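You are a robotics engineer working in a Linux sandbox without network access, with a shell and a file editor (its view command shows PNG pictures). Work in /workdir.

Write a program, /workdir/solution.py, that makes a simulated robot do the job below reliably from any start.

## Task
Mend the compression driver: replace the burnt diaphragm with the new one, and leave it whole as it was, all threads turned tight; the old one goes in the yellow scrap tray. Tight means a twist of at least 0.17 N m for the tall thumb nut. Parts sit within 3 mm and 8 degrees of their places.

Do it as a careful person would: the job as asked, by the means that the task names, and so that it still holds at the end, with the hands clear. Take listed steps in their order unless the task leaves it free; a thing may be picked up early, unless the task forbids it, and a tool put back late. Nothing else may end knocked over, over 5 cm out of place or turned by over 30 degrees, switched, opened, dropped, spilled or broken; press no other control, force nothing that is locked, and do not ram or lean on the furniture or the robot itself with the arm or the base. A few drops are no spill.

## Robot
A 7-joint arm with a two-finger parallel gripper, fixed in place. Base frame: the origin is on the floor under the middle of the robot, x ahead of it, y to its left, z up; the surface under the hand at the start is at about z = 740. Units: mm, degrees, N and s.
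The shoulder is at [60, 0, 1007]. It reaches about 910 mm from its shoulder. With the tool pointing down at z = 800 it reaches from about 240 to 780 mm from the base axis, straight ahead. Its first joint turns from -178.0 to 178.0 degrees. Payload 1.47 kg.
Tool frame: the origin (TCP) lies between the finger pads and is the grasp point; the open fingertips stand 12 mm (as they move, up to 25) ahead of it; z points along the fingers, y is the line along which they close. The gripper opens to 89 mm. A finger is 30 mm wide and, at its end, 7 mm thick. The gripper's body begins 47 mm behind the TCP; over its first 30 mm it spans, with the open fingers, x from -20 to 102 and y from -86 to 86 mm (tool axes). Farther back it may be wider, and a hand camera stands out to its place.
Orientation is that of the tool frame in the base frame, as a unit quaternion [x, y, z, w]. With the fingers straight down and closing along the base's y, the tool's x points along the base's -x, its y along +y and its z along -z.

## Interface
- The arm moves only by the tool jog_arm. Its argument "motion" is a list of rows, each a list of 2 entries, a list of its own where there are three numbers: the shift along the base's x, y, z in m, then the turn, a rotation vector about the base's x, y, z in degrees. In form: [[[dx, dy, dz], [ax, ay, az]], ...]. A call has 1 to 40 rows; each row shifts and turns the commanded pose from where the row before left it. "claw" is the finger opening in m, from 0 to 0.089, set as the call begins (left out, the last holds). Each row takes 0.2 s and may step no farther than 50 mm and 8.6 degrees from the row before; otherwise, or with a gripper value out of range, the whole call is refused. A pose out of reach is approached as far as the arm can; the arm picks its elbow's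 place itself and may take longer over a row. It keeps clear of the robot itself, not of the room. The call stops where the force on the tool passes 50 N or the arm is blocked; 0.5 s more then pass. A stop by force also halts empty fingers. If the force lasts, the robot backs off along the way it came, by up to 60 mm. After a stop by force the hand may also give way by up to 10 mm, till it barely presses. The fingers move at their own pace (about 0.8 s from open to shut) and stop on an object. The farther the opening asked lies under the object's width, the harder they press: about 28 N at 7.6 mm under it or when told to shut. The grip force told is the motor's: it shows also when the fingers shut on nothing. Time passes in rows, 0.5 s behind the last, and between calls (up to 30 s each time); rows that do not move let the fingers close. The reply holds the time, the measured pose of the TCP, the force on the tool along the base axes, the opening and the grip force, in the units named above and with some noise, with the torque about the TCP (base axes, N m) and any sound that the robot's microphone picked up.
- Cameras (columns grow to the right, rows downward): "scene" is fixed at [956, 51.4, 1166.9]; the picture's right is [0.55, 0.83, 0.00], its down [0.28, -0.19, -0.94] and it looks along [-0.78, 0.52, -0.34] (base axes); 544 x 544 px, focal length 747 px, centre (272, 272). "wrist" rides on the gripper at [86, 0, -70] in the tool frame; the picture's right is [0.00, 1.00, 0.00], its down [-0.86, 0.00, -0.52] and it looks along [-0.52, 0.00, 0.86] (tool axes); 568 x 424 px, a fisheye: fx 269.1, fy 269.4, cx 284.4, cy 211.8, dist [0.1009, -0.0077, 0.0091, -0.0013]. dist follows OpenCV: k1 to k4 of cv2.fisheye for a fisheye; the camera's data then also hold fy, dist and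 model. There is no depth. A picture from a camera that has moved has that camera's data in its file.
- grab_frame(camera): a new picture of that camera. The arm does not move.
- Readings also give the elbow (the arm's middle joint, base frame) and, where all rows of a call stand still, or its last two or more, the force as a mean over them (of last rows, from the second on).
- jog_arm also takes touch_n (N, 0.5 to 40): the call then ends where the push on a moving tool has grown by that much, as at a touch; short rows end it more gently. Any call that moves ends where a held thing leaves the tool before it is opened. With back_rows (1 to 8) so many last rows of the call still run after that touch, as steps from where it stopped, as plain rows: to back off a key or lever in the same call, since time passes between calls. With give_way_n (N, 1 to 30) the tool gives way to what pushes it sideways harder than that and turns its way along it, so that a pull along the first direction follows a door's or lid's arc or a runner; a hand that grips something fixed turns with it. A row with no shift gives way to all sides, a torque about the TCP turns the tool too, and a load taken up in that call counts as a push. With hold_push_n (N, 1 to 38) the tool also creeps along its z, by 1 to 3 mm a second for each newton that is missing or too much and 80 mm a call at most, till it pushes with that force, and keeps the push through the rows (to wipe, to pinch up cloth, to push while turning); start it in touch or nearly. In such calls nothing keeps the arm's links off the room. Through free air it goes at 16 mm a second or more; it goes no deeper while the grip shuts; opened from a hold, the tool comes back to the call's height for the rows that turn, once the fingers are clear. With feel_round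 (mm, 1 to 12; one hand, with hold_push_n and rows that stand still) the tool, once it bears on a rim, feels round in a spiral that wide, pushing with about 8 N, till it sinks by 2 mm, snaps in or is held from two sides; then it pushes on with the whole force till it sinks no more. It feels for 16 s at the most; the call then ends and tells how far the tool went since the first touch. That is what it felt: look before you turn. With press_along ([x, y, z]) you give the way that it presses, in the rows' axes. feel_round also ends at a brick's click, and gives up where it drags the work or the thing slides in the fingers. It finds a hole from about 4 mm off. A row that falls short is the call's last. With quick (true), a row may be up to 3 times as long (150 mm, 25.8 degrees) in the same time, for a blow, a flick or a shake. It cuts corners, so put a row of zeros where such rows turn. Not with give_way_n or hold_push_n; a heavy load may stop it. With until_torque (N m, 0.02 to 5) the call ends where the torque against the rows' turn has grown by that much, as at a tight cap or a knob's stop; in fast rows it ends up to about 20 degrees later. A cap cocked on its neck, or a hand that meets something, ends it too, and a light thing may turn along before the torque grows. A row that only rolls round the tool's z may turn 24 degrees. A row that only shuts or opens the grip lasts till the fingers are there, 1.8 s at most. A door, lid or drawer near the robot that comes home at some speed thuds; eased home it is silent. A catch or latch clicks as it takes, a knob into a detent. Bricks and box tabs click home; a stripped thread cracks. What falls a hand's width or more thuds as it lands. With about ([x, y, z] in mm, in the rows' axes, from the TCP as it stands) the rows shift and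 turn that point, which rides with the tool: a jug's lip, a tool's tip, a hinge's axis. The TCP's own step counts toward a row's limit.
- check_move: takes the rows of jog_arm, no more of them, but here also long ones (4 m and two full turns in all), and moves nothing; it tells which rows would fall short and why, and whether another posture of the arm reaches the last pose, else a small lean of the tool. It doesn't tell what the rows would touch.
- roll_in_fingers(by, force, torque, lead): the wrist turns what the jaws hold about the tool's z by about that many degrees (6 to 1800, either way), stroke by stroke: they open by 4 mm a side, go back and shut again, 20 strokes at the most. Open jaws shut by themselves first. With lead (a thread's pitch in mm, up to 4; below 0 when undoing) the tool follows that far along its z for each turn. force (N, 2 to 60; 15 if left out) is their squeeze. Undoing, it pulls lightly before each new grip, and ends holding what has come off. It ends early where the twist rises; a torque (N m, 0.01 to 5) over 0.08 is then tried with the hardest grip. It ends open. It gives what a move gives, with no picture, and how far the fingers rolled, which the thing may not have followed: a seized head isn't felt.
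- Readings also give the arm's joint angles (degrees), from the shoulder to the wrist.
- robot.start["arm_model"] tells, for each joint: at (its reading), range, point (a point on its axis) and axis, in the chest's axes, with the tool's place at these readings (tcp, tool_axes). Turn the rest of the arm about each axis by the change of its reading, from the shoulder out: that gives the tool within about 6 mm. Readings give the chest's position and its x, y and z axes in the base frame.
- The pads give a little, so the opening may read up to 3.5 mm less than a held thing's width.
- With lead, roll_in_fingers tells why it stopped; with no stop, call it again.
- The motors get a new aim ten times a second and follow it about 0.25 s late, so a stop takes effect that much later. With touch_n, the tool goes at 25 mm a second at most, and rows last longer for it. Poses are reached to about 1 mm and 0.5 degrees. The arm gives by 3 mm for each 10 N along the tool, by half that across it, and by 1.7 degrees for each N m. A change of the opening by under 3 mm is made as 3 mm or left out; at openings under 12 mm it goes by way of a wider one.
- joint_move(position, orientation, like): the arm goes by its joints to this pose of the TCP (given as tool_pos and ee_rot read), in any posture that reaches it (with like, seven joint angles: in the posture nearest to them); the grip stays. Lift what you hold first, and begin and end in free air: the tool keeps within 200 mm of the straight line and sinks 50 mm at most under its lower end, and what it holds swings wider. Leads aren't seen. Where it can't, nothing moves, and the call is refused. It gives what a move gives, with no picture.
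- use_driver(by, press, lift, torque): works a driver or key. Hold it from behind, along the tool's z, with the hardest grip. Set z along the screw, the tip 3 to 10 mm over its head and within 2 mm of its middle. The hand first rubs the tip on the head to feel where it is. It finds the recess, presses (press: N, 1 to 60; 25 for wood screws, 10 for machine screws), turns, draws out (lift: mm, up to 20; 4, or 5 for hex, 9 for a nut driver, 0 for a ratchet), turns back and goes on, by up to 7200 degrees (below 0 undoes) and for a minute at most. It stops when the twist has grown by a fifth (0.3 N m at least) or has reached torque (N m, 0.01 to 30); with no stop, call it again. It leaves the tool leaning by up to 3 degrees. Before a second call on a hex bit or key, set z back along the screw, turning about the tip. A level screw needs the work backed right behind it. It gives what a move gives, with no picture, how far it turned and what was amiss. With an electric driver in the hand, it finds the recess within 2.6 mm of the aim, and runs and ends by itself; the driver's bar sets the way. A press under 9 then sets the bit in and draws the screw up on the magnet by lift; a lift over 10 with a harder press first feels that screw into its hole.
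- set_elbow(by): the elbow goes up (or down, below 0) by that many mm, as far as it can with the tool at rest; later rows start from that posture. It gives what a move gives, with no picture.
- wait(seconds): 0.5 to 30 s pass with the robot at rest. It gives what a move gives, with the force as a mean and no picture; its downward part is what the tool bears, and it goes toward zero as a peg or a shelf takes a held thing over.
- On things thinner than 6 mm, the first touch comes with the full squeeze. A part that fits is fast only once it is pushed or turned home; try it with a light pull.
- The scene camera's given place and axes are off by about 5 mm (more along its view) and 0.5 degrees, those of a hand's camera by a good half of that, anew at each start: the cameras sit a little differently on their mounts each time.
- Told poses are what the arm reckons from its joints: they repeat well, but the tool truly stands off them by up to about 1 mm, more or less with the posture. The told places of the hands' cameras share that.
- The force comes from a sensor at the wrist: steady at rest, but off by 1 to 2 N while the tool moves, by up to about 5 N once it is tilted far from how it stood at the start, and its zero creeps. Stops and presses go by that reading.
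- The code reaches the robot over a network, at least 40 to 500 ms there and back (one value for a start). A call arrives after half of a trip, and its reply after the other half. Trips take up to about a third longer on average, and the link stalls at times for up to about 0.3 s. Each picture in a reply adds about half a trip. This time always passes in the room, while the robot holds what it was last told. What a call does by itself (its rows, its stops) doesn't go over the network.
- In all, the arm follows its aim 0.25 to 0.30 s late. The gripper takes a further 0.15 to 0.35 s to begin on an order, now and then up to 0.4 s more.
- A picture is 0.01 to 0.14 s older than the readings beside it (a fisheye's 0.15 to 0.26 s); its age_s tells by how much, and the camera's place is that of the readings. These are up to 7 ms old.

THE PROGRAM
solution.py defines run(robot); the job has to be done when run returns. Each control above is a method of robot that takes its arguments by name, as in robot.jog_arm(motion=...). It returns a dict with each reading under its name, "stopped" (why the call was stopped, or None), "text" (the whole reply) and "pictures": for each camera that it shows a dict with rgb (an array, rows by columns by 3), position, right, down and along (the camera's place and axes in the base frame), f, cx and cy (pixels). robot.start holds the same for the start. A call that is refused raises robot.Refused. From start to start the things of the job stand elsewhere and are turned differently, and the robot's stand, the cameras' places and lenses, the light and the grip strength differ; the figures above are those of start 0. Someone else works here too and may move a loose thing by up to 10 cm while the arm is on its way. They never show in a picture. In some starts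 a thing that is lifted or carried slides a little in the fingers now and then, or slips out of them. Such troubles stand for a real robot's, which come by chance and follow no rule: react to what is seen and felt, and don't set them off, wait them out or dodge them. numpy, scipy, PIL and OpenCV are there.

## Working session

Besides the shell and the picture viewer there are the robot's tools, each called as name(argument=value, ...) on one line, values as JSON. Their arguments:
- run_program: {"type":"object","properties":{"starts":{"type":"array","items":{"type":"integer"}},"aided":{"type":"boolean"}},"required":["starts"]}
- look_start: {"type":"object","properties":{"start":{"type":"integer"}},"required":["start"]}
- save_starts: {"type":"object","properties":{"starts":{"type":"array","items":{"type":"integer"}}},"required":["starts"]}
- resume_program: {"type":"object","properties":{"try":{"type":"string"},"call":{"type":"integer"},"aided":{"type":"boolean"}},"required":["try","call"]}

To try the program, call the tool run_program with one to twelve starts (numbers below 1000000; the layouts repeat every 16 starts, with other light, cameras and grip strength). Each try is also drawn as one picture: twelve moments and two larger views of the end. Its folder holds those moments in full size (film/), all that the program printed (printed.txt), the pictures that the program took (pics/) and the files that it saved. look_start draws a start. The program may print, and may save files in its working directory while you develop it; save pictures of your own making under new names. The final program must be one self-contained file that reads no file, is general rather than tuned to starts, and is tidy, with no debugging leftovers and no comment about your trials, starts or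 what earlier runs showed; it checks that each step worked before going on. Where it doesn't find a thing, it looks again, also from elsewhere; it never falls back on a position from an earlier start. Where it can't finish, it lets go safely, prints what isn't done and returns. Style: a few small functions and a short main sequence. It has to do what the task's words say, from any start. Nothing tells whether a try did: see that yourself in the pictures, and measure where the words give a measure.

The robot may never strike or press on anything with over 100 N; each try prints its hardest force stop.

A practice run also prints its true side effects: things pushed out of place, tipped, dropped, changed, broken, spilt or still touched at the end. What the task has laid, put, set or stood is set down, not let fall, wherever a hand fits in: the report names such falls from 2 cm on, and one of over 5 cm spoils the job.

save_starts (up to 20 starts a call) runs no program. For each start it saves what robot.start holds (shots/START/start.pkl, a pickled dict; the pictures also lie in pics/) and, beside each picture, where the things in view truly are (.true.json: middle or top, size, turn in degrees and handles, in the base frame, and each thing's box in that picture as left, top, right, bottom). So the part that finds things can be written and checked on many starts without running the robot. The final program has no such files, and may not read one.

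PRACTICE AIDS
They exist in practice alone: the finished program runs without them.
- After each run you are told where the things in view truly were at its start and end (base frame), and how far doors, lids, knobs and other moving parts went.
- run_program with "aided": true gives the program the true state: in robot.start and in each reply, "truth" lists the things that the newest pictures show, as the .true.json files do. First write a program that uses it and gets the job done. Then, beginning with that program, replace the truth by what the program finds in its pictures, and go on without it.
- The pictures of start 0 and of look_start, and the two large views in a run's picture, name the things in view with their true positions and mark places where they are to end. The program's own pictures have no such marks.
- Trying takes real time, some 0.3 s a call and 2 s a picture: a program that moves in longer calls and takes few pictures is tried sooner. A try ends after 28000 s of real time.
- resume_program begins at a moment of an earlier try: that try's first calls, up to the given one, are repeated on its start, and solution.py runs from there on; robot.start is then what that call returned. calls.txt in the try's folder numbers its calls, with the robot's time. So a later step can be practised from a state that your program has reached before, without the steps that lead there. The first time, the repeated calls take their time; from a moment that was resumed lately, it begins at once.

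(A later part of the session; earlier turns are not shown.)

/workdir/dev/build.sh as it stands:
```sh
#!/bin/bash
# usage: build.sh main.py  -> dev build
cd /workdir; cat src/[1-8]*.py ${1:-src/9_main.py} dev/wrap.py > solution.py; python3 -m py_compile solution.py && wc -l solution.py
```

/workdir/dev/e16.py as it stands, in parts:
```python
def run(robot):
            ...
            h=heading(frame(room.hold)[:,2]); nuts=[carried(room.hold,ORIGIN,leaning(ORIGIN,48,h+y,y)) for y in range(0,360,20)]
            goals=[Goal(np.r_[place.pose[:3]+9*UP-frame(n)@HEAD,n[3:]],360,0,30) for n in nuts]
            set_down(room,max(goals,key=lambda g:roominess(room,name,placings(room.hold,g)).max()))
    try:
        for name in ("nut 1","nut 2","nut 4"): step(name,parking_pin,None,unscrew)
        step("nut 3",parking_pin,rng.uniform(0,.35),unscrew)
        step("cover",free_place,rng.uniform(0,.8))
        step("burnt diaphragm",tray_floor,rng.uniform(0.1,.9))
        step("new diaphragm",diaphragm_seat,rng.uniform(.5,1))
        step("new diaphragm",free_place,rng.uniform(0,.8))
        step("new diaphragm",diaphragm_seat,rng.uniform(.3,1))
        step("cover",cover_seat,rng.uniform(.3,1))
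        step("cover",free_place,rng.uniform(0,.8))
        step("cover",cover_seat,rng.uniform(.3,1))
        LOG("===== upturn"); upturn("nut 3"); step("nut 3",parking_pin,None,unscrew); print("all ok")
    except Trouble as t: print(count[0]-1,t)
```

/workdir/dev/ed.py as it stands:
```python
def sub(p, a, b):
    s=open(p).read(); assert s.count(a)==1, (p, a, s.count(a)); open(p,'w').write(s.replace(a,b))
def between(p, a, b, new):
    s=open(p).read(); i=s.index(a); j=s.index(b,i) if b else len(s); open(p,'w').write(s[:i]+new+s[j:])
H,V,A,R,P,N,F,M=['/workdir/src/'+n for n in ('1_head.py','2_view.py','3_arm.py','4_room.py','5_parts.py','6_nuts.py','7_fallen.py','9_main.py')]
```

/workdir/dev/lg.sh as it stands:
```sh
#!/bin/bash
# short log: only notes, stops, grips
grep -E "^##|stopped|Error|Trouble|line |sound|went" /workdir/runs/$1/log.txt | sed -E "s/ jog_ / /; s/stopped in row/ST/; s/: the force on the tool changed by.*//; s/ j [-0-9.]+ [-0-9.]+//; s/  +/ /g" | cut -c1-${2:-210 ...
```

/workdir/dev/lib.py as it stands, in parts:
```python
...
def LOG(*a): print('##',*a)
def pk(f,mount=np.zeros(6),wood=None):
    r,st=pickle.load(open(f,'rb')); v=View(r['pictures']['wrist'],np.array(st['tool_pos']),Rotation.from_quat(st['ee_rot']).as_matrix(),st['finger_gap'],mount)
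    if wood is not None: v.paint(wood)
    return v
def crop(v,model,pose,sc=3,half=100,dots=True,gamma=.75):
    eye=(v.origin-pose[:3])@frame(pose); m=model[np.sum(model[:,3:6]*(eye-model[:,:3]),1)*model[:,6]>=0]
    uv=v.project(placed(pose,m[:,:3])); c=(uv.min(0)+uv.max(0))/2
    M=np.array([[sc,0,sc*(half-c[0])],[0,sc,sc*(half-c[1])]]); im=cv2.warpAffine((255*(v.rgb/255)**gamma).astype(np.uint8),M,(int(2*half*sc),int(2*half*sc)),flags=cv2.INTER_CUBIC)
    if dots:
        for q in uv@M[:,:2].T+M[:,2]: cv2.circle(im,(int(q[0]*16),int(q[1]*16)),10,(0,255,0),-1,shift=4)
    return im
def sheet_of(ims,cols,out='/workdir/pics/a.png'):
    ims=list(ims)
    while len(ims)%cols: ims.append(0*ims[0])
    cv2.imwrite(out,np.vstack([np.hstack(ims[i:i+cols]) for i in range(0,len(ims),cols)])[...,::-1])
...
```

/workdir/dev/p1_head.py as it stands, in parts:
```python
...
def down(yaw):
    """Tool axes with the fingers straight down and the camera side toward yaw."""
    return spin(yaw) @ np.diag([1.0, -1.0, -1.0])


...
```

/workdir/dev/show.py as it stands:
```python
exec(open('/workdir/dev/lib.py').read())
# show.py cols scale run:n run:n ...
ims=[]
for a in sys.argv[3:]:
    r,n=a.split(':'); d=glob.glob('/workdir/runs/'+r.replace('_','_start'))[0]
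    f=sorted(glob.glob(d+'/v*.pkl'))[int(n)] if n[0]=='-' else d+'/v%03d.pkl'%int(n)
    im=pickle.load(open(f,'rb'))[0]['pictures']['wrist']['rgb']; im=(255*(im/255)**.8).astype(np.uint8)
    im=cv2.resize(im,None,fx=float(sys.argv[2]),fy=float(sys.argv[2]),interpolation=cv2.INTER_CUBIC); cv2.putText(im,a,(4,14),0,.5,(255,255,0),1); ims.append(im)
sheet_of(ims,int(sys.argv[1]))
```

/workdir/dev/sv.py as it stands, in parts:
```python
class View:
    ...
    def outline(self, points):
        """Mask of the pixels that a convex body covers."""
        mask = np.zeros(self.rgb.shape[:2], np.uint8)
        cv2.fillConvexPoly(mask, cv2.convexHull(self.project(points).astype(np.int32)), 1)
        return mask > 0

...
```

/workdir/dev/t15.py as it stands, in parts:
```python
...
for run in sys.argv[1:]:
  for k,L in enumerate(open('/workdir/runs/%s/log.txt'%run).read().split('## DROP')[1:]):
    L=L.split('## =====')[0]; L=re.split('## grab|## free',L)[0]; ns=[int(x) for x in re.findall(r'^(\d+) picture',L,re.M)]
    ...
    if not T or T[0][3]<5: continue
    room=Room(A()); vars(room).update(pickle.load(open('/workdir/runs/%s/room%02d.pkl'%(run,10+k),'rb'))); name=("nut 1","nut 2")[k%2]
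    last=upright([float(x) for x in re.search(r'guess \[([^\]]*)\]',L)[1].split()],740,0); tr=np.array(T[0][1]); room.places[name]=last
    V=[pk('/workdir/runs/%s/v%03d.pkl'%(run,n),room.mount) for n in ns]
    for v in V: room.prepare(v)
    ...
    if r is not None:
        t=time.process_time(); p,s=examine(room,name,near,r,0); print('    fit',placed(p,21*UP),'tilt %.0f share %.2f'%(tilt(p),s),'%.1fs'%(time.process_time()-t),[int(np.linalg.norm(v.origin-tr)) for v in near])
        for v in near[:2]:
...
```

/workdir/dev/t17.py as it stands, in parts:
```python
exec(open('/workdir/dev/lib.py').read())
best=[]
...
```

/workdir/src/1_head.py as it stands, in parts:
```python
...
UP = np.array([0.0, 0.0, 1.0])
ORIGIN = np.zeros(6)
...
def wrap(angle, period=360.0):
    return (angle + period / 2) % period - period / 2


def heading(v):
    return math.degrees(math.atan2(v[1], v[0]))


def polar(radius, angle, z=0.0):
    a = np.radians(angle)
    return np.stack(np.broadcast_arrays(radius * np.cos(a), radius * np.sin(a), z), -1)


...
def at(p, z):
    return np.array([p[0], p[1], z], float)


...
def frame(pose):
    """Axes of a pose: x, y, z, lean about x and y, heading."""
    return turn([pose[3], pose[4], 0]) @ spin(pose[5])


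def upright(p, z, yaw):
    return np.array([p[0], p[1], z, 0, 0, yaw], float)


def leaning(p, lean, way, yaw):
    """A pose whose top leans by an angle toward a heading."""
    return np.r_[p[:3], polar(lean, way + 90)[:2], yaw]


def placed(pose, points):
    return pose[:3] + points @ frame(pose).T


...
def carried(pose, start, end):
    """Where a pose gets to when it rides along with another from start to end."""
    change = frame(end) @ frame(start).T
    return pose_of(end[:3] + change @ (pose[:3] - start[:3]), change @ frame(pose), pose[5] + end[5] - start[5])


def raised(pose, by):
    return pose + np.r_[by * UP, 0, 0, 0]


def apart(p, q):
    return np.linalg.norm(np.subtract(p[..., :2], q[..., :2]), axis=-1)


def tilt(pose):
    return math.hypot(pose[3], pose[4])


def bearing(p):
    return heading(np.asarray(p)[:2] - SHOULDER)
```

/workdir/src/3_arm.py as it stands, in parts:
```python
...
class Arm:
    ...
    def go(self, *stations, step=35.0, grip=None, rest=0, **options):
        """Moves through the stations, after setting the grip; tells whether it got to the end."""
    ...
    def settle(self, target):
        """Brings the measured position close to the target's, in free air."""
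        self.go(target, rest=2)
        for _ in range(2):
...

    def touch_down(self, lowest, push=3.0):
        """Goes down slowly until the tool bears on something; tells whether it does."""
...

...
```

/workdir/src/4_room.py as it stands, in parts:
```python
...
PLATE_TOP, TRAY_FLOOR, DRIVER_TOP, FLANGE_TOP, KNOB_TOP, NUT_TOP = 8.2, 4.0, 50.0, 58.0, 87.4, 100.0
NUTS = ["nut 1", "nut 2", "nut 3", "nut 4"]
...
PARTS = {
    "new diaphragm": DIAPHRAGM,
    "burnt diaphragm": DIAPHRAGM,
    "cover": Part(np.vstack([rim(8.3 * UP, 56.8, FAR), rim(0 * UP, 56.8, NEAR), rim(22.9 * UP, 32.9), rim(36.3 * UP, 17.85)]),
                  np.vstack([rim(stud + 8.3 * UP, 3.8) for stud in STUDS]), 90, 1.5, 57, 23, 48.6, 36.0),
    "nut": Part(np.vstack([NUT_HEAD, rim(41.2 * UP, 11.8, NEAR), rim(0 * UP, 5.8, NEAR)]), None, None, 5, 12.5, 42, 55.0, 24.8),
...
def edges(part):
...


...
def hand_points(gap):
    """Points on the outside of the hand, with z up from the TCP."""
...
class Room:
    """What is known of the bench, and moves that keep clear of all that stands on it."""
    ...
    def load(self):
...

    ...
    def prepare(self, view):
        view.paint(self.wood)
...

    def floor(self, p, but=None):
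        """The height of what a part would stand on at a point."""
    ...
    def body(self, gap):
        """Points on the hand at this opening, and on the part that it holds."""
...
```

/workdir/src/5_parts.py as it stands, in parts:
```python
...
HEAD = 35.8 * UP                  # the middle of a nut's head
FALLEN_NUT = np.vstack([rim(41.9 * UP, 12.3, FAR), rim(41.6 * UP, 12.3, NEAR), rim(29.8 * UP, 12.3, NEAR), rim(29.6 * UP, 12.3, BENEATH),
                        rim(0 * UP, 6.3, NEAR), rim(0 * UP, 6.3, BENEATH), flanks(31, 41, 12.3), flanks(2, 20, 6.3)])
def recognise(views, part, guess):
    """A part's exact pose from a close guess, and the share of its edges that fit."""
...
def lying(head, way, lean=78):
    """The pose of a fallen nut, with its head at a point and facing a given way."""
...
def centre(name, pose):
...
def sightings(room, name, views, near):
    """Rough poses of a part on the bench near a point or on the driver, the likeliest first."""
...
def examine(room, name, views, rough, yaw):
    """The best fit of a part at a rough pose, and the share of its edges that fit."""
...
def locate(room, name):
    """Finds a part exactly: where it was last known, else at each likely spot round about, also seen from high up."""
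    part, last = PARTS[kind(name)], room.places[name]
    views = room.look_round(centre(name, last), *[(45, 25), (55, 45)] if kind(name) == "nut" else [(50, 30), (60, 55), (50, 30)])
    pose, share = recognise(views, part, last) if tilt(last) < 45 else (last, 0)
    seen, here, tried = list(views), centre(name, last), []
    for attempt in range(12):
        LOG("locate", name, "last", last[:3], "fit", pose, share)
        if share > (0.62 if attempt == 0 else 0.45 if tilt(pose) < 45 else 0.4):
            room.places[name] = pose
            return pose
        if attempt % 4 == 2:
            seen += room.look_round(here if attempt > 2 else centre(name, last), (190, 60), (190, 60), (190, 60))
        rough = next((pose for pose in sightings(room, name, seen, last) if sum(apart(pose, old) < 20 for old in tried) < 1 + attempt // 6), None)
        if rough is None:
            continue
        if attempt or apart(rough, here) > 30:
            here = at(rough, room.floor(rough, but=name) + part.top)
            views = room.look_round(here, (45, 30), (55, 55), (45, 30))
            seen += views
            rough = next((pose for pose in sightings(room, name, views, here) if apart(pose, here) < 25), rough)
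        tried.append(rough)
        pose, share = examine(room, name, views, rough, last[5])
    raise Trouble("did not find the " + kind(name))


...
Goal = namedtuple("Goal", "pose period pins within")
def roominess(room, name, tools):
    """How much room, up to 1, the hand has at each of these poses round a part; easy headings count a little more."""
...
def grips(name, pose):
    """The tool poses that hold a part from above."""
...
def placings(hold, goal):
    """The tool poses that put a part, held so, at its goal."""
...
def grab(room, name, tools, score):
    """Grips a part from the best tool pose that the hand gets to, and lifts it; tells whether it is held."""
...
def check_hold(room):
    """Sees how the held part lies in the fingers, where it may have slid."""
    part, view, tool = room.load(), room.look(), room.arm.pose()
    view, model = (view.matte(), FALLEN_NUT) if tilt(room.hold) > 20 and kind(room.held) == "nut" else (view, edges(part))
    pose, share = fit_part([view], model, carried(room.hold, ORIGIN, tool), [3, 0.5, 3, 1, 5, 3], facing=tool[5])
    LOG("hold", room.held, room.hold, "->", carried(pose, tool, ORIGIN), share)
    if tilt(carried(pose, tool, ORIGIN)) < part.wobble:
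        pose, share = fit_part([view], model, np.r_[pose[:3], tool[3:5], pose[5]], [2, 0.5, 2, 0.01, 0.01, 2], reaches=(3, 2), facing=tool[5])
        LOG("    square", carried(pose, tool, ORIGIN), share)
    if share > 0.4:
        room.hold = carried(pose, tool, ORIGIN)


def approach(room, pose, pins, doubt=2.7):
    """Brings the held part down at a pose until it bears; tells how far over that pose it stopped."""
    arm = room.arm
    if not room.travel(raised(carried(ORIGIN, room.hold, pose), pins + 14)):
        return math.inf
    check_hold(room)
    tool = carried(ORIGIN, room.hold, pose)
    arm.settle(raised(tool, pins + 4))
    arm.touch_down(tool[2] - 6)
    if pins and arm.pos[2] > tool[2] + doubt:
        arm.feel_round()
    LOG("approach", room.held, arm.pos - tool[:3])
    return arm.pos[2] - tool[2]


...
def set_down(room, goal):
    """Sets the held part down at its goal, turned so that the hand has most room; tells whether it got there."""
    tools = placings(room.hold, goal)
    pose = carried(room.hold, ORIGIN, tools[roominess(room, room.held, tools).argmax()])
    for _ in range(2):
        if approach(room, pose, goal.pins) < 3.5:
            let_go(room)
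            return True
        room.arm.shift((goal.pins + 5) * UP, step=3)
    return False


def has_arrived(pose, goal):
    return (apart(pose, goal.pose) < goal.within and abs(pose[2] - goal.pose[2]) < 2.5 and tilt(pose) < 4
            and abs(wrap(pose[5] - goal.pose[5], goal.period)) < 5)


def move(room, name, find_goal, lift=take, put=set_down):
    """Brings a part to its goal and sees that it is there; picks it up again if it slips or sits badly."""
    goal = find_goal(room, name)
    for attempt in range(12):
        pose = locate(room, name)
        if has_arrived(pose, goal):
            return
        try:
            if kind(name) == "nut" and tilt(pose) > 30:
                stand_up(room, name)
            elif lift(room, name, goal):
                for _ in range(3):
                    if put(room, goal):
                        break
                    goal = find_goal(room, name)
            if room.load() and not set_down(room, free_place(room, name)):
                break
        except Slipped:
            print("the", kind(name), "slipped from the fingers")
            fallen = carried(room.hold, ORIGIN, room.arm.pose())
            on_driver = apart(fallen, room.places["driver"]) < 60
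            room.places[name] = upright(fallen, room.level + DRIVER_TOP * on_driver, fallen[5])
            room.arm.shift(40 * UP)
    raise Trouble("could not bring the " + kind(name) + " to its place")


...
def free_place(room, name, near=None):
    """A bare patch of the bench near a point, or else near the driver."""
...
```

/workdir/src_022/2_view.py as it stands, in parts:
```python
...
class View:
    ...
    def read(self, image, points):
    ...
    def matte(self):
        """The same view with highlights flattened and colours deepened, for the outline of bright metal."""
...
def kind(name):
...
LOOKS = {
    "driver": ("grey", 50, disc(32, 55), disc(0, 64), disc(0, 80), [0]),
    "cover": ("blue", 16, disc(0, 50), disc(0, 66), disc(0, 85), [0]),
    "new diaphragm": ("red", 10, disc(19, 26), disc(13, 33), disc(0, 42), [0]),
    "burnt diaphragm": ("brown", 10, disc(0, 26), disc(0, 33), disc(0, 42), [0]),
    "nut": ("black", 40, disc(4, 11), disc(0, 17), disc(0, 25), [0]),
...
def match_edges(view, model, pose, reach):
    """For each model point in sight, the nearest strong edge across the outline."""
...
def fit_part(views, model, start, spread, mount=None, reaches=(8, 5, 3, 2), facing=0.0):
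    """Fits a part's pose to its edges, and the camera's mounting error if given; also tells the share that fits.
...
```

View /workdir/pics/a.png

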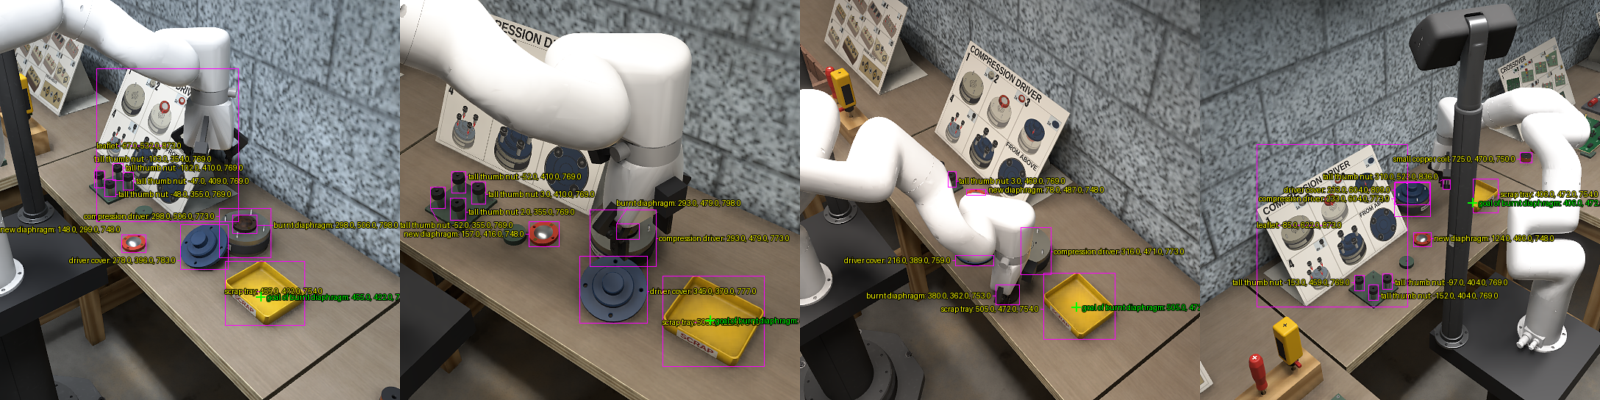

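```bash
cd /workdir && for s in 2 11 9; do grep -nE "DROP|picture|## (locate|grab)" runs/023_start$s/log.txt | awk '/DROP (cover|burnt)/{p=1} p' | cut -d: -f2- | awk '{printf "%s ", ($2=="picture")?$1:$2}'; echo; done; sed -n '/stand_up/,$p' runs/023_start12/log.txt | grep -v picture | sed -E 's/ M \[[^]]*\]//' | cut -c1-210 | sed -n 2,26p
```

```text
DROP 336 340 344 locate locate locate 348 352 356 locate locate locate locate 360 364 368 372 376 380 locate locate locate locate 384 388 396 locate 
DROP 334 338 342 locate locate locate 346 350 354 locate locate locate locate 358 362 366 370 374 378 locate locate locate locate 382 386 390 locate 
DROP 304 308 312 locate 316 321 325 329 333 locate grab DROP 349 353 357 locate 361 365 369 locate grab 381 390 399 403 407 416 425 429 433 442 451 455 459 463 472 
   -0.47 -178.17   -0.53   -0.48   -0.42   -0.48   -0.42 -186.55   -0.45   -0.5    -0.42   -0.39   -0.31 -194.84   -0.47   -0.68    0.4    -0.72    0.23 -200.29    0.54   -2.21   -0.46   -2.25   -0.45 -201.01  
   -0.51   -0.51   -0.56   -0.55 -197.92   -0.57   -0.44   -0.48   -0.51   -0.54 -190.61   -0.53   -0.34   -0.4    -0.37   -0.44 -181.98   -0.41]
## grab nut 3 [329.88 419.51 772.   -20.    34.64  30.  ] 0.83
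358 842.7 jog_ [109.9, -32.2, -49.7] 71 {'claw': 0.0358} -> [343.4, 426.7, 790.2] 30.1 F [-0.3, 0.4, -0.3] g 35.6 0.0 j 8.5 20.5  
359 843.8 jog_ [0.0, 0.0, 0.0] 0  -> [343.5, 426.6, 790.4] 30.1 F [-0.1, 0.49, -0.2] g 35.6 0.1 j 8.5 20.5  
360 845.1 jog_ [-0.2, 0.4, 0.0] 0  -> [343.9, 427.5, 790.7] 30.1 F [-0.14, 0.29, -0.23] g 35.6 0.0 j 8.5 20.5  
361 846.4 jog_ [-0.5, -0.2, 0.0] 0  -> [343.4, 426.7, 790.5] 30.1 F [-0.17, 0.44, -0.21] g 35.6 0.0 j 8.5 20.5  
362 848.7 jog_ [-13.4, -7.7, -18.4] 0 {'touch_n': 4} -> [329.6, 419.1, 772.5] 30.1 F [-0.1, 0.4, -0.3] g 35.6 0.1 j 6.7 19.4  
363 850.9 jog_ [0.0, 0.0, 0.0] 0 {'claw': 0.0128} -> [329.7, 419.1, 772.5] 30.1 F [-0.14, 0.42, -0.22] g 24.8 27.8 j 6.7 19.4  
364 853.0 jog_ [0.0, 0.0, 20.0] 0  -> [329.7, 419.2, 792.8] 30.1 F [-0.2, 0.5, -0.5] g 24.8 27.9 j 6.9 19.8  
366 861.0 jog_ [-42.9, 17.1, -15.4] 165  -> [286.3, 437.4, 777.9] -119.7 F [-0.3, 0.4, -0.3] g 24.8 27.7 j 44.9 -160.2  
367 862.2 jog_ [0.0, 0.0, 0.0] 0  -> [286.3, 437.4, 777.9] -119.7 F [-0.33, 0.43, -0.44] g 24.8 28.9 j 44.9 -160.2  
## hold nut 3 [-12.96   0.58   2.36   1.64 139.27  28.92] -> [-11.65   0.23   5.37   1.33 134.48  28.95] 0.69
369 864.1 jog_ [-0.5, -1.4, -14.1] 0  -> [285.8, 436.1, 768.7] -120.1 F [-2.21, -4.05, 12.56] g 24.8 27.7 j 46.0 -158.6  
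370 865.4 jog_ [0.0, -0.5, 0.0] 0  -> [285.8, 436.1, 768.7] -120.1 F [-1.84, -3.75, 13.33] g 24.8 27.5 j 46.0 -158.6  
371 866.8 jog_ [0.0, -0.5, 0.0] 0  -> [285.8, 436.1, 768.7] -120.1 F [-1.87, -3.73, 13.32] g 24.8 27.4 j 46.0 -158.6  
372 867.9 jog_ [0.0, 0.0, -10.0] 0 {'touch_n': 3.0} -> [286.0, 435.9, 768.9] -120.0 F [-0.5, -0.4, 1.2] g 24.8 28.1 j 46.1 -158.7 stopped in row 2: the force on the tool changed by as much as was aske 
## approach nut 3 [ 0.14  0.45 10.41]
373 869.1 jog_ [0.0, 0.0, 5.0] 0  -> [285.6, 435.8, 773.7] -119.9 F [-0.4, 0.4, -0.5] g 24.8 27.6 j 46.3 -158.7  
375 870.6 jog_ [-0.1, 0.9, -1.4] 0  -> [285.4, 436.1, 772.4] -120.0 F [-0.5, 0.2, -0.5] g 24.8 27.7 j 46.2 -158.6  
376 871.7 jog_ [0.0, 0.0, 0.0] 0  -> [285.4, 436.3, 771.9] -120.0 F [-0.36, 0.4, -0.37] g 24.8 28.5 j 46.2 -158.6  
## hold nut 3 [-11.65   0.23   5.37   1.33 134.48  28.95] -> [-11.36   0.02   5.37   0.73 133.7   29.14] 0.71
378 873.6 jog_ [0.2, 0.1, -10.4] 0  -> [285.5, 436.6, 768.9] -120.3 F [-1.92, -5.14, 15.71] g 24.8 28.0 j 46.0 -158.5  
379 875.0 jog_ [0.4, -0.8, 0.0] 0  -> [285.5, 436.6, 768.9] -120.1 F [-2.81, -4.03, 15.9] g 24.8 27.8 j 46.1 -158.5  
380 876.3 jog_ [0.4, -0.8, 0.0] 0  -> [285.5, 436.5, 768.9] -120.1 F [-2.5, -0.9, 14.38] g 24.8 27.5 j 46.2 -158.4  
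```

```bash
cd /workdir && python3 dev/show.py 3 0.9 023_2:336 023_2:344 023_11:338 023_9:361 023_9:365 023_9:369
```

```text
(no output)
```

View /workdir/pics/a.png

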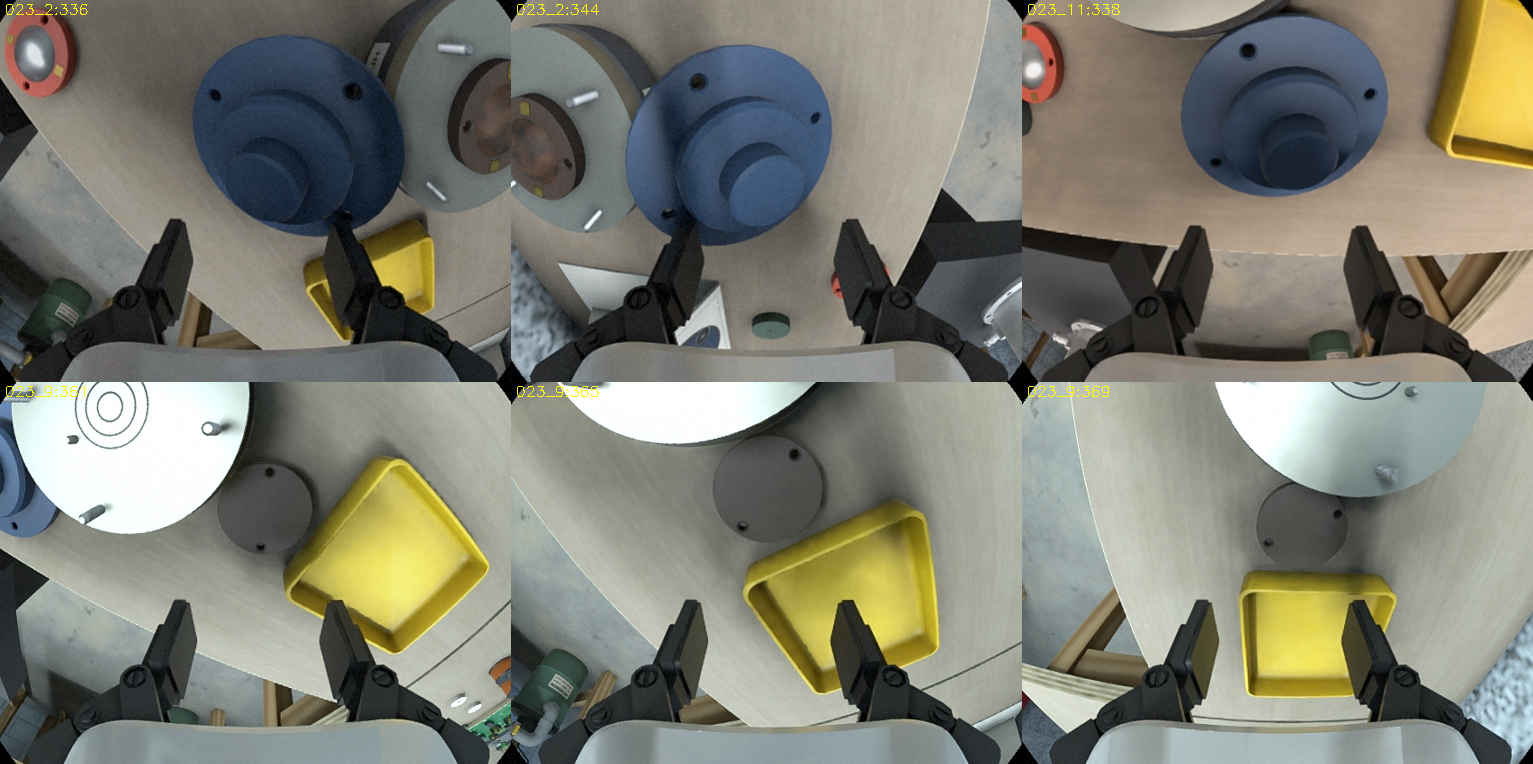

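```bash
cd /workdir && python3 - <<'E'
exec(open('dev/ed.py').read())
between(P,'def lying(head, way, lean=78):','def centre(name, pose):','''def lying(middle, way, lean=78, offset=HEAD):
    """The pose of a fallen part, leaning a given way, with a point of its axis at the middle."""
    pose = leaning(ORIGIN, lean, way, 0)
    return np.r_[middle - placed(pose, offset), pose[3:]]


def recognise_fallen(views, p):
    """The pose of a nut that lies on its side or stands on its head at a point, and the share of its edges that fit."""
    views, reaches = [view.matte() for view in views], (12, 8, 5, 3, 2)
    fits = [fit_part(views, FALLEN_NUT, lying(p[:3] + 12 * UP, way), [5, 5, 5, 12, 12, 0.01], reaches=reaches) for way in range(0, 360, 24)]
    fits.append(fit_part(views, FALLEN_NUT, lying(p[:3] + 6 * UP, 0, 179), [5, 5, 3, 0.01, 0.01, 0.01], reaches=reaches))
    return max(fits, key=lambda fit: fit[1])


def recognise_leaning(views, name, p):
    """The same for a diaphragm or the cover that leans on something, which its colour shows roughly first."""
    part, colour = PARTS[kind(name)], LOOKS[kind(name)][0]
    circles = polar(part.radius + np.array([[-7], [-3], [4], [9]]), np.arange(0, 360, 12), 8.5)

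    def mismatch(x):
        return sum(view.read(view.maps[colour] * view.free, placed(np.r_[x, 0], circles)).mean(1) for view in views) @ [-1, -1, 1, 1]

    guesses = [leaning(p + part.radius * math.sin(math.radians(lean)) * UP, lean, way, 0)[:5] for lean in (20, 55) for way in range(0, 360, 60)]
    fits = [minimize(mismatch, x, method="Nelder-Mead", options={"initial_simplex": x + 12 * np.eye(6, 5), "xatol": 0.5, "fatol": 0.01}) for x in guesses]
    return max((recognise(views, part, np.r_[fit.x, 0]) for fit in sorted(fits, key=lambda fit: fit.fun)[:3]), key=lambda fit: fit[1])


''')
between(P,'def examine(room, name, views, rough, yaw):','def locate(room, name):','''def examine(room, name, views, rough, yaw):
    """The best fit of a part at a rough pose, however it lies, and the share of its edges that fit."""
    p = at(rough, room.floor(rough, but=name))
    fit = recognise(views, PARTS[kind(name)], upright(p, p[2], yaw))
    if fit[1] < 0.65 and name != "driver":
        fit = max(fit, recognise_fallen(views, p) if name in NUTS else recognise_leaning(views, name, p), key=lambda fit: fit[1])
    face = placed(fit[0], polar(8, np.arange(0, 360, 45), 9))
    if name == "new diaphragm" and np.mean([view.read(view.maps["red"], face) for view in views]) > 0.6:
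        return lying(face.mean(0), heading(frame(fit[0])[:, 2]) + 180, min(180 - tilt(fit[0]), 179), 0 * UP), fit[1]
    return fit


''')
E
cat > dev/t18.py <<'E'
exec(open('/workdir/dev/lib.py').read())
import re,ast
class A: width=None
ims=[]
for a in sys.argv[1:]:
    run,rm,name,ns=a.split(':'); run=run.replace('_','_start'); name={'c':'cover','b':'burnt diaphragm','n':'new diaphragm'}.get(name,'nut '+name); ns=[int(x) for x in ns.split(',')]
    room=Room(A()); vars(room).update(pickle.load(open('/workdir/runs/%s/room%02d.pkl'%(run,int(rm)),'rb')))
    V=[pk('/workdir/runs/%s/v%03d.pkl'%(run,n),room.mount) for n in ns]
    for v in V: room.prepare(v)
    line=[l for l in open('/workdir/runs/%s/log.txt'%run) if l.startswith('%d picture'%ns[-1])][0]
    T=[t for t in ast.literal_eval(line.split(' picture ')[1]) if t[0][:4]=={'c':'driv','b':'burn'}.get(name[0],'new ' if name[1]=='e' else 'tall')]
    look=np.mean([v.tool_pos for v in V],0); t=min(T,key=lambda t:apart(np.array(t[1]),look)); tr=np.array(t[1])
    S=sightings(room,name,V,tr); print(a,t[1:],[(p[:3]-tr).round().tolist() for p in S[:3]])
    t0=time.process_time(); p,s=examine(room,name,V,S[0],0); print('   ',p,'tilt %.0f share %.2f'%(tilt(p),s),'%.1fs'%(time.process_time()-t0))
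    for v in V[:2]:
        P=match_edges(v,edges(PARTS[kind(name)]),p,2)[0]; ims.append(crop(v,np.c_[P,np.zeros((len(P),4))],p,1,130))
sheet_of(ims,6)
E
python3 dev/t18.py 023_2:14:c:336,340,344 023_11:14:c:334,338,342 023_9:15:b:361,365,369
```

```text
023_2:14:c:336,340,344 ([278.0, 396.0, 783.0], -19.0, 28) [[2.0, 6.0, -44.0]]
    [278.83 404.61 765.36  27.04  -4.54 -21.29] tilt 27 share 0.61 7.3s
023_11:14:c:334,338,342 ([345.0, 370.0, 777.0], -14.0, 20) [[-4.0, 6.0, -37.0]]
    [341.63 376.62 759.38  17.4    9.53 -15.29] tilt 20 share 0.56 5.8s
023_9:15:b:361,365,369 ([403.0, 456.0, 748.0], -153.0, 180) [[6.0, -2.0, -8.0]]
    [403.12 455.97 747.89  -0.    -0.    27.23] tilt 0 share 0.53 6.3s
```

```bash
cd /workdir && python3 - <<'E'
exec(open('dev/ed.py').read())
open(F,'w').write('''

# ---------------------------------------------------------------- a fallen nut or diaphragm

MOST_LEAN = 52.0                  # how far the hand can lean either way just over the bench


def side_grips(room, name, pose, leans):
    """The tool poses that hold a fallen part across its round side, with the hand leaning the way that it does."""
    pivot, way = placed(pose, HEAD if name in NUTS else 4.5 * UP), heading(frame(pose)[:, 2])
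    pivot[2] = max(pivot[2], room.floor(pivot, but=name) + 12)
    ways = range(0, 360, 30) if tilt(pose) > 160 else [way]
    tools = np.array([leaning(pivot, lean, way, bearing(pivot) + wrap(way + half - bearing(pivot))) for lean, way, half in product(leans, ways, (0, 180))])
    tools[:, :3] = [placed(leaning(pivot, lean, way, way), np.array([-6, 0, 20])) for lean, way, _ in product(leans, ways, (0, 180))]
    return tools


def resting_place(room, name, place):
    """The held part's pose at a place: upright if the hand can lean that far, else tipped so that it lies better than before."""
    slant, way = tilt(room.hold), heading(frame(room.hold)[:, 2])
    lean = slant if slant < MOST_LEAN else np.clip(slant - 78 * (name in NUTS), 0, MOST_LEAN)
    goals = []
    for yaw in range(0, 360, 20):
        tool = leaning(ORIGIN, -lean, way + yaw, yaw)
        tool[:3] = place[:3] - at(placed(tool, room.hold[:3]), placed(tool, room.body(room.arm.gap))[:, 2].min() - 2)
        goals.append(Goal(carried(room.hold, ORIGIN, tool), 360, 0, 30))

    def room_now_and_next(goal):
        regrips = side_grips(room, name, goal.pose, [40]) if lean < slant else grips(name, goal.pose)
        return min(roominess(room, name, placings(room.hold, goal)).max(), roominess(room, name, regrips).max())

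    return max(goals, key=room_now_and_next)


def stand_up(room, name):
    """Turns a fallen part toward upright on a bare place: the hand leans one way to grip it and the other way to set it down."""
    pose = room.places[name]
    place, half = free_place(room, name, pose).pose, min(tilt(pose) / 2, 62 if name not in NUTS else MOST_LEAN)
    for leans in ([half, half - 8, min(half + 8, 62)], [0]):
        tools = side_grips(room, name, pose, leans)
        score = roominess(room, name, tools) - abs(np.hypot(tools[:, 3], tools[:, 4]) - leans[0]) / 100
        LOG("stand_up", pose, score.max())
        if (score.max() > 0.3 or leans == [0]) and grab(room, name, tools, score):
            set_down(room, resting_place(room, name, place))
            return
''')
sub(P,'''            if kind(name) == "nut" and tilt(pose) > 30:''','''            if tilt(pose) > 30 and name != "cover":''')
sub(P,'''    arm.settle(raised(tool, pins + 4))
    arm.touch_down(tool[2] - 6)
''','''    if arm.go(raised(tool, pins + 4), step=4, touch_n=3):
        arm.settle(raised(tool, pins + 4))
        arm.touch_down(tool[2] - 6)
''')
sub(P,'''        if approach(room, pose, goal.pins) < 3.5:''','''        if approach(room, pose, goal.pins) < max(3.5, goal.within / 2):''')
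sub(P,'''    return (apart(pose, goal.pose) < goal.within and abs(pose[2] - goal.pose[2]) < 2.5 and tilt(pose) < 4
''','''    return (apart(pose, goal.pose) < goal.within and abs(pose[2] - goal.pose[2]) < max(2.5, goal.within / 2) and tilt(pose) < max(4, goal.within)
''')
sub(P,'''    part, view, tool = room.load(), room.look(), room.arm.pose()
    view, model = (view.matte(), FALLEN_NUT) if tilt(room.hold) > 20 and kind(room.held) == "nut" else (view, edges(part))
''','''    part, view, tool = room.load(), room.look(), room.arm.pose()
    view, model = (view.matte(), FALLEN_NUT) if tilt(room.hold) > 20 and room.held in NUTS else (view, edges(part))
''')
E
cat > dev/t19.py <<'E'
exec(open('/workdir/dev/lib.py').read())
class A: width=None; aim=upright([300,400],900,50); gap=55.
room=Room(A()); vars(room).update(pickle.load(open('runs/023_start9/room15.pkl','rb')))
for name,pose in [("new diaphragm",lying(np.array([380,360,756.]),0,179,0*UP)),("new diaphragm",lying(np.array([380,360,760.]),40,50,0*UP)),("nut 3",lying(np.array([380,360,746.]),0,179)),("nut 3",lying(np.array([380,360,752.]),100))]:
    room.places[name]=pose; A.width=None; half=min(tilt(pose)/2,62 if name not in NUTS else 52)
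    for leans in ([half,half-8,min(half+8,62)],[0]):
        tools=side_grips(room,name,pose,leans); score=roominess(room,name,tools)-abs(np.hypot(tools[:,3],tools[:,4])-leans[0])/100
        tool=tools[score.argmax()]; room.held,room.hold=name,carried(pose,tool,ORIGIN); A.width=A.gap=PARTS[kind(name)].width
        t=time.process_time(); g=resting_place(room,name,np.array([380,360,740.])); T=placings(room.hold,g)
        print(name,'%.0f'%tilt(pose),tool,'%.2f'%score.max(),'low %.1f'%(placed(tool,hand_points(A.gap+11))[:,2].min()-740),'hold %.0f'%tilt(room.hold),'\n   ->',g.pose,'tilt %.0f'%tilt(g.pose),T[0],roominess(room,name,T),'part low %.1f'%(placed(g.pose,PARTS[kind(name)].outline[:,:3])[:,2].min()-740),'%.1fs'%(time.process_time()-t))
    del room.places[name]
E
python3 dev/t19.py
```

```text
new diaphragm 179 [372.66 347.15 766.89  53.69 -31.    60.  ] 0.99 low 4.5 hold 118 
   -> [380.   360.   777.58   1.14 -66.49  61.45] tilt 66 [395.97 360.16 786.68  -0.89  51.99   0.  ] [0.97] part low 12.5 0.4s
new diaphragm 179 [383.08 365.2  772.2    0.    -0.    60.  ] 0.99 low 12.7 hold 179 
   -> [380.   360.   772.72 125.07 -22.05 260.  ] tilt 127 [387.   369.8  785.12 -51.21   9.03 -40.  ] [-181.55] part low 5.1 0.3s
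new diaphragm 50 [384.95 364.15 783.55 -16.07  19.15  40.  ] 0.99 low 19.5 hold 25 
   -> [380.   360.   748.22   0.     0.    -0.  ] tilt 0 [369.36 351.07 768.31  16.07 -19.15  40.  ] [0.99] part low 8.9 3.3s
new diaphragm 50 [378.04 358.36 782.89  -0.     0.    40.  ] 0.99 low 23.4 hold 50 
   -> [380.   360.   754.89   0.     0.    -0.  ] tilt 0 [365.31 347.67 767.65  32.14 -38.3   40.  ] [0.99] part low 15.6 3.3s
nut 3 179 [373.97 349.55 769.24  45.03 -26.    60.  ] 0.99 low 2.5 hold 128 
   -> [380.   360.   769.37   1.51 -77.99  61.79] tilt 78 [370.29 359.6  783.57  -0.98  50.49   0.  ] [0.97] part low 23.3 0.4s
nut 3 179 [377.  354.8 772.2  -0.    0.   60. ] 0.99 low 7.9 hold 179 
   -> [ 380.    360.    784.32 -125.07   22.05   80.  ] tilt 127 [386.18 365.1  776.54  51.21  -9.03 140.  ] [-183.46] part low 9.1 0.5s
nut 3 78 [379.1  365.08 772.43 -30.53  -5.38 -80.  ] 0.83 low 3.9 hold 47 
   -> [380. 360. 742.   0.   0. 120.] tilt 0 [394.49 372.16 787.09 -30.21  36.    40.  ] [0.99] part low 2.0 1.9s
nut 3 78 [381.04 354.09 772.2   -0.    -0.   100.  ] 0.97 low 7.9 hold 78 
   -> [380.   360.   748.   -50.14  59.75 -60.  ] tilt 78 [402.23 378.65 775.64  -0.    -0.    40.  ] [0.99] part low 1.9 0.4s
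```

```bash
cd /workdir && python3 - <<'E'
exec(open('dev/ed.py').read())
sub(F,'''    lean = slant if slant < MOST_LEAN else np.clip(slant - 78 * (name in NUTS), 0, MOST_LEAN)
''','''    lean = slant if slant < MOST_LEAN else 0 if slant > 150 else np.clip(slant - 100 * (name in NUTS), 0, MOST_LEAN)
''')
sub(P,'''            on_driver = apart(fallen, room.places["driver"]) < 60
            room.places[name] = upright(fallen, room.level + DRIVER_TOP * on_driver, fallen[5])
''','''            room.places[name] = upright(fallen, room.floor(fallen) + PARTS[kind(name)].radius, fallen[5])
''')
sub(P,'''            here = at(rough, room.floor(rough, but=name) + part.top)
''','''            here = at(rough, room.floor(rough, but=name) + max(part.top, 1.4 * part.radius))
''')
E
dev/build.sh dev/e16.py
```

```text
1395 solution.py
```

run_program(starts=[2,9,11,12], aided=true)

```text
start 2: the program ran to its end; ended at 1464 s after 657 calls; force stops 0; side effects: none; picture: runs/024_start2/film.png
truly, at the start (base frame, mm): compression driver middle [298.0, 506.0, 773.0], turned -17.0 degrees; new diaphragm middle [148.0, 299.0, 748.0], turned 24.0 degrees; driver cover middle [298.0, 506.0, 809.0], turned -17.0 degrees; tall thumb nut middle [257.0, 484.0, 819.0], turned -17.0 degrees; tall thumb nut middle [320.0, 465.0, 819.0], turned -17.0 degrees; tall thumb nut middle [339.0, 528.0, 819.0], turned -17.0 degrees; tall thumb nut middle [276.0, 547.0, 819.0], turned -17.0 degrees; yellow scrap tray top [455.0, 422.0, 744.0], turned 0.0 degrees; leaflet middle [-67.0, 532.0, 873.0], turned -1.0 degrees
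truly, at the end (base frame, mm): compression driver middle [298.0, 506.0, 773.0], turned -17.0 degrees; new diaphragm middle [148.0, 299.0, 748.0], turned 24.0 degrees; driver cover middle [332.0, 439.0, 793.0], turned -16.0 degrees; tall thumb nut middle [-102.0, 354.0, 769.0], turned -42.0 degrees; tall thumb nut middle [-47.0, 355.0, 769.0], turned 34.0 degrees; tall thumb nut middle [-47.0, 409.0, 769.0], turned 74.0 degrees; tall thumb nut middle [-103.0, 409.0, 769.0], turned 174.0 degrees; burnt diaphragm middle [298.0, 506.0, 798.0], turned -17.0 degrees; yellow scrap tray top [458.0, 424.0, 744.0], turned -1.0 degrees; scrap tray middle [458.0, 424.0, 754.0], turned -1.0 degrees; leaflet middle [-67.0, 532.0, 873.0], turned -1.0 degrees
truly, parts that move: way bar (green end pushed in: it drives in; red: o slides from -5 (shut) to 5 (open) mm: 5 at the start, 5 to 5 on the way, 5 at the end; electric cross screwdriver shaft turns from 0 (shut) to 360 (open) degrees: -0 at the start, -0 to -0 on the way, -0 at the end
the nut slipped from the fingers
the cover slipped from the fingers
14 did not find the cover

start 9: the program ran to its end; ended at 977 s after 427 calls; force stops 0; side effects: none; picture: runs/024_start9/film.png
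truly, at the start (base frame, mm): compression driver middle [316.0, 471.0, 773.0], turned -30.0 degrees; new diaphragm middle [49.0, 494.0, 752.0], turned -133.0 degrees; driver cover middle [316.0, 471.0, 809.0], turned -30.0 degrees; tall thumb nut middle [271.0, 459.0, 819.0], turned -30.0 degrees; tall thumb nut middle [328.0, 426.0, 819.0], turned -30.0 degrees; tall thumb nut middle [361.0, 483.0, 819.0], turned -30.0 degrees; tall thumb nut middle [304.0, 516.0, 819.0], turned -30.0 degrees; yellow scrap tray top [505.0, 472.0, 744.0], turned 0.0 degrees
truly, at the end (base frame, mm): compression driver middle [316.0, 471.0, 773.0], turned -30.0 degrees; new diaphragm middle [49.0, 494.0, 752.0], turned -133.0 degrees; driver cover middle [246.0, 445.0, 793.0], turned -33.0 degrees; tall thumb nut middle [-52.0, 404.0, 769.0], turned 14.0 degrees; tall thumb nut middle [3.0, 404.0, 769.0], turned 13.0 degrees; tall thumb nut middle [2.0, 460.0, 769.0], turned -80.0 degrees; tall thumb nut middle [-52.0, 459.0, 769.0], turned 9.0 degrees; burnt diaphragm middle [316.0, 471.0, 798.0], turned -30.0 degrees; yellow scrap tray top [505.0, 472.0, 744.0], turned 0.0 degrees; scrap tray middle [505.0, 472.0, 754.0], turned 0.0 degrees; leaflet middle [-15.0, 643.0, 873.0], turned 0.0 degrees
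the nut slipped from the fingers
the cover slipped from the fingers
14 did not find the cover

start 11: the program ran to its end; ended at 1183 s after 678 calls; force stops 2, the hardest at 65 N; side effects: hf cover is still touched; picture: runs/024_start11/film.png
truly, at the start (base frame, mm): compression driver middle [293.0, 479.0, 773.0], turned -20.0 degrees; new diaphragm middle [157.0, 416.0, 748.0], turned -92.0 degrees; driver cover middle [293.0, 479.0, 809.0], turned -20.0 degrees; tall thumb nut middle [251.0, 459.0, 819.0], turned -20.0 degrees; tall thumb nut middle [313.0, 436.0, 819.0], turned -20.0 degrees; tall thumb nut middle [336.0, 498.0, 819.0], turned -20.0 degrees; tall thumb nut middle [274.0, 521.0, 819.0], turned -20.0 degrees; yellow scrap tray top [505.0, 422.0, 744.0], turned 0.0 degrees; leaflet middle [-12.0, 595.0, 873.0], turned 1.0 degrees
truly, at the end (base frame, mm): compression driver middle [256.0, 389.0, 773.0], turned -20.0 degrees; new diaphragm middle [157.0, 416.0, 748.0], turned -92.0 degrees; driver cover middle [252.0, 343.0, 815.0], turned -6.0 degrees; tall thumb nut middle [-52.0, 354.0, 769.0], turned 23.0 degrees; tall thumb nut middle [2.0, 355.0, 769.0], turned 19.0 degrees; tall thumb nut middle [2.0, 409.0, 769.0], turned -155.0 degrees; tall thumb nut middle [-52.0, 409.0, 769.0], turned 29.0 degrees; burnt diaphragm middle [256.0, 389.0, 798.0], turned -20.0 degrees; yellow scrap tray top [505.0, 422.0, 744.0], turned 0.0 degrees; scrap tray middle [505.0, 422.0, 754.0], turned 0.0 degrees; leaflet middle [-20.0, 597.0, 873.0], turned 1.0 degrees
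truly, parts that move: electric cross screwdriver shaft turns from 0 (shut) to 360 (open) degrees: -0 at the start, -0 to -0 on the way, -0 at the end; way bar (green end pushed in: it drives in; red: o slides from -5 (shut) to 5 (open) mm: 5 at the start, 5 to 5 on the way, 5 at the end
the nut slipped from the fingers
the cover slipped from the fingers
14 the hand met something on its way

start 12: the program ran to its end; ended at 1623 s after 2807 calls; force stops 0; side effects: none; picture: runs/024_start12/film.png
truly, at the start (base frame, mm): compression driver middle [233.0, 604.0, 773.0], turned 18.0 degrees; new diaphragm middle [124.0, 466.0, 748.0], turned 180.0 degrees; driver cover middle [233.0, 604.0, 809.0], turned 18.0 degrees; tall thumb nut middle [212.0, 563.0, 819.0], turned 18.0 degrees; tall thumb nut middle [275.0, 583.0, 819.0], turned 18.0 degrees; tall thumb nut middle [255.0, 646.0, 819.0], turned 18.0 degrees; tall thumb nut middle [192.0, 626.0, 819.0], turned 18.0 degrees; yellow scrap tray top [405.0, 472.0, 744.0], turned 0.0 degrees; leaflet middle [-85.0, 622.0, 873.0], turned 0.0 degrees; electric cross screwdriver middle [-467.0, 349.0, 899.0], turned 0.0 degrees; way bar (green end pushed in: it drives in; red: o middle [-467.0, 344.0, 848.0], slid to 5.0 (shut -5.0, open 5.0)
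truly, at the end (base frame, mm): compression driver middle [233.0, 604.0, 773.0], turned 18.0 degrees; new diaphragm middle [124.0, 466.0, 748.0], turned 180.0 degrees; driver cover middle [233.0, 604.0, 809.0], turned 18.0 degrees; tall thumb nut middle [-152.0, 405.0, 769.0], turned 115.0 degrees; tall thumb nut middle [-97.0, 404.0, 769.0], turned 61.0 degrees; tall thumb nut middle [310.0, 714.0, 761.0], turned 178.0 degrees; tall thumb nut middle [-152.0, 459.0, 769.0], turned 72.0 degrees; yellow scrap tray top [405.0, 472.0, 744.0], turned 0.0 degrees; scrap tray middle [405.0, 472.0, 754.0], turned 0.0 degrees; leaflet middle [-85.0, 622.0, 873.0], turned 0.0 degrees
truly, parts that move: way bar (green end pushed in: it drives in; red: o slides from -5 (shut) to 5 (open) mm: 5 at the start, 5 to 5 on the way, 5 at the end
the nut slipped from the fingers
13 could not bring the nut to its place
```

```bash
cd /workdir && for s in 2 9 11; do echo "=== $s"; dev/lg.sh 024_start$s 190 | awk '/DROP cover/{p=1} p' | grep -v "square\|hold\|^[0-9].*touch_n\|until_torque" | sed -E 's/last \[[^]]*\] //' | cut -c1-170 | uniq | tail -12; grep " picture " runs/024_start$s/log.txt | tail -1 | grep -o "('driver [^)]*)"; grep -E "DROP cover|picture" runs/024_start$s/log.txt | awk '/DROP/{p=1} p{printf "%s ",$1}'; echo; done; sed -n '/DROP cover/,$p' runs/024_start11/log.txt | sed -n '/## grab/,$p' | grep -v "check" | cut -c1-230 | head -20
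```

```text
=== 2
## DROP cover 0.19 [292.6 478.8 866.3]
## locate cover fit [ 288.03 442.05 791.81 0.94 -5.67 -229.18] 0.11
## locate cover fit [325.92 449.02 778.18 31.14 15.29 -23.07] 0.34
## locate cover fit [326.1 448.82 778.15 31.71 13.42 -22.38] 0.31
('driver ', [332.0, 439.0, 793.0], -16.0, 43)
## 581 585 589 593 597 601 605 609 613 617 621 629 633 637 641 645 649 653 
=== 9
## DROP cover 0.03 [315.4 471.2 868.3]
## locate cover fit [ 287.02 444.87 842.19 -2.87 -4.88 -189.83] 0.1
## locate cover fit [256.05 448.87 779.77 12.58 -30.91 -24.79] 0.33
## locate cover fit [255.92 448.77 779.49 12.16 -31.19 -24.54] 0.34
('driver ', [246.0, 445.0, 793.0], -33.0, 42)
## 359 363 367 371 375 379 383 387 391 395 399 403 407 411 415 419 423 427 
=== 11
## DROP cover 0.24 [329.4 351.7 842.6]
## locate cover fit [274.21 345.02 799.4 -0. 0. -26.09] 0.07
## locate cover fit [334.1 366.59 779.1 26.12 34.4 -12.02] 0.49
## grab cover [360.59 346.48 814.53 26.12 34.4 -76.79] 1.33
677 1182.8 [-139.9, -16.7, -31.2] 11 -> [249.2, 337.3, 845.0] -67.0 F [0.9, 2.1, -2.0] M [-0.28, -0.33, -0.02] g 35.5 27.9 ST 13: the force on the tool passed its limit a
('driver ', [345.0, 358.0, 793.0], -5.0, 43)
## 648 652 656 660 664 668 
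## grab cover [360.59 346.48 814.53  26.12  34.4  -76.79] 1.33
670 1169.6 jog_ [36.8, -59.7, -33.9] 1 {'claw': 0.047} -> [373.3, 337.2, 831.3] -85.6 F [-0.4, 0.8, -0.4] M [-0.07, -0.01, 0.05] g 47.2 0.0 j -18.9 75.9  
671 1170.8 jog_ [0.0, 0.0, 0.0] 0  -> [373.2, 337.3, 831.6] -85.6 F [-0.34, 0.63, -0.14] M [-0.05, -0.01, 0.04] g 47.2 0.1 j -19.0 76.0  
672 1172.2 jog_ [0.3, -0.5, 0.0] 0  -> [373.6, 336.4, 831.7] -85.6 F [-0.35, 0.65, -0.26] M [-0.05, 0.0, 0.04] g 47.2 0.2 j -19.0 75.9  
673 1174.8 jog_ [-13.1, 9.9, -17.5] 0 {'touch_n': 4} -> [360.5, 346.7, 815.0] -85.6 F [-0.2, 0.6, -0.3] M [-0.05, 0.01, 0.05] g 47.2 0.1 j -17.6 75.1  
674 1177.0 jog_ [0.0, 0.0, 0.0] 0 {'claw': 0.024} -> [360.9, 346.4, 815.0] -85.6 F [0.24, 0.38, -0.19] M [-0.06, 0.01, 0.05] g 35.9 27.5 j -17.7 75.1  
675 1179.2 jog_ [0.0, 0.0, 20.0] 0  -> [360.6, 347.0, 835.4] -85.6 F [-0.4, 0.7, -1.7] M [-0.1, -0.06, 0.04] g 35.9 28.1 j -17.9 77.3  
677 1182.8 jog_ [-139.9, -16.7, -31.2] 11  -> [249.2, 337.3, 845.0] -67.0 F [0.9, 2.1, -2.0] M [-0.28, -0.33, -0.02] g 35.5 27.9 j -7.8 122.2 stopped in row 13: the force on the tool passed its limit at 65 N (the 
```

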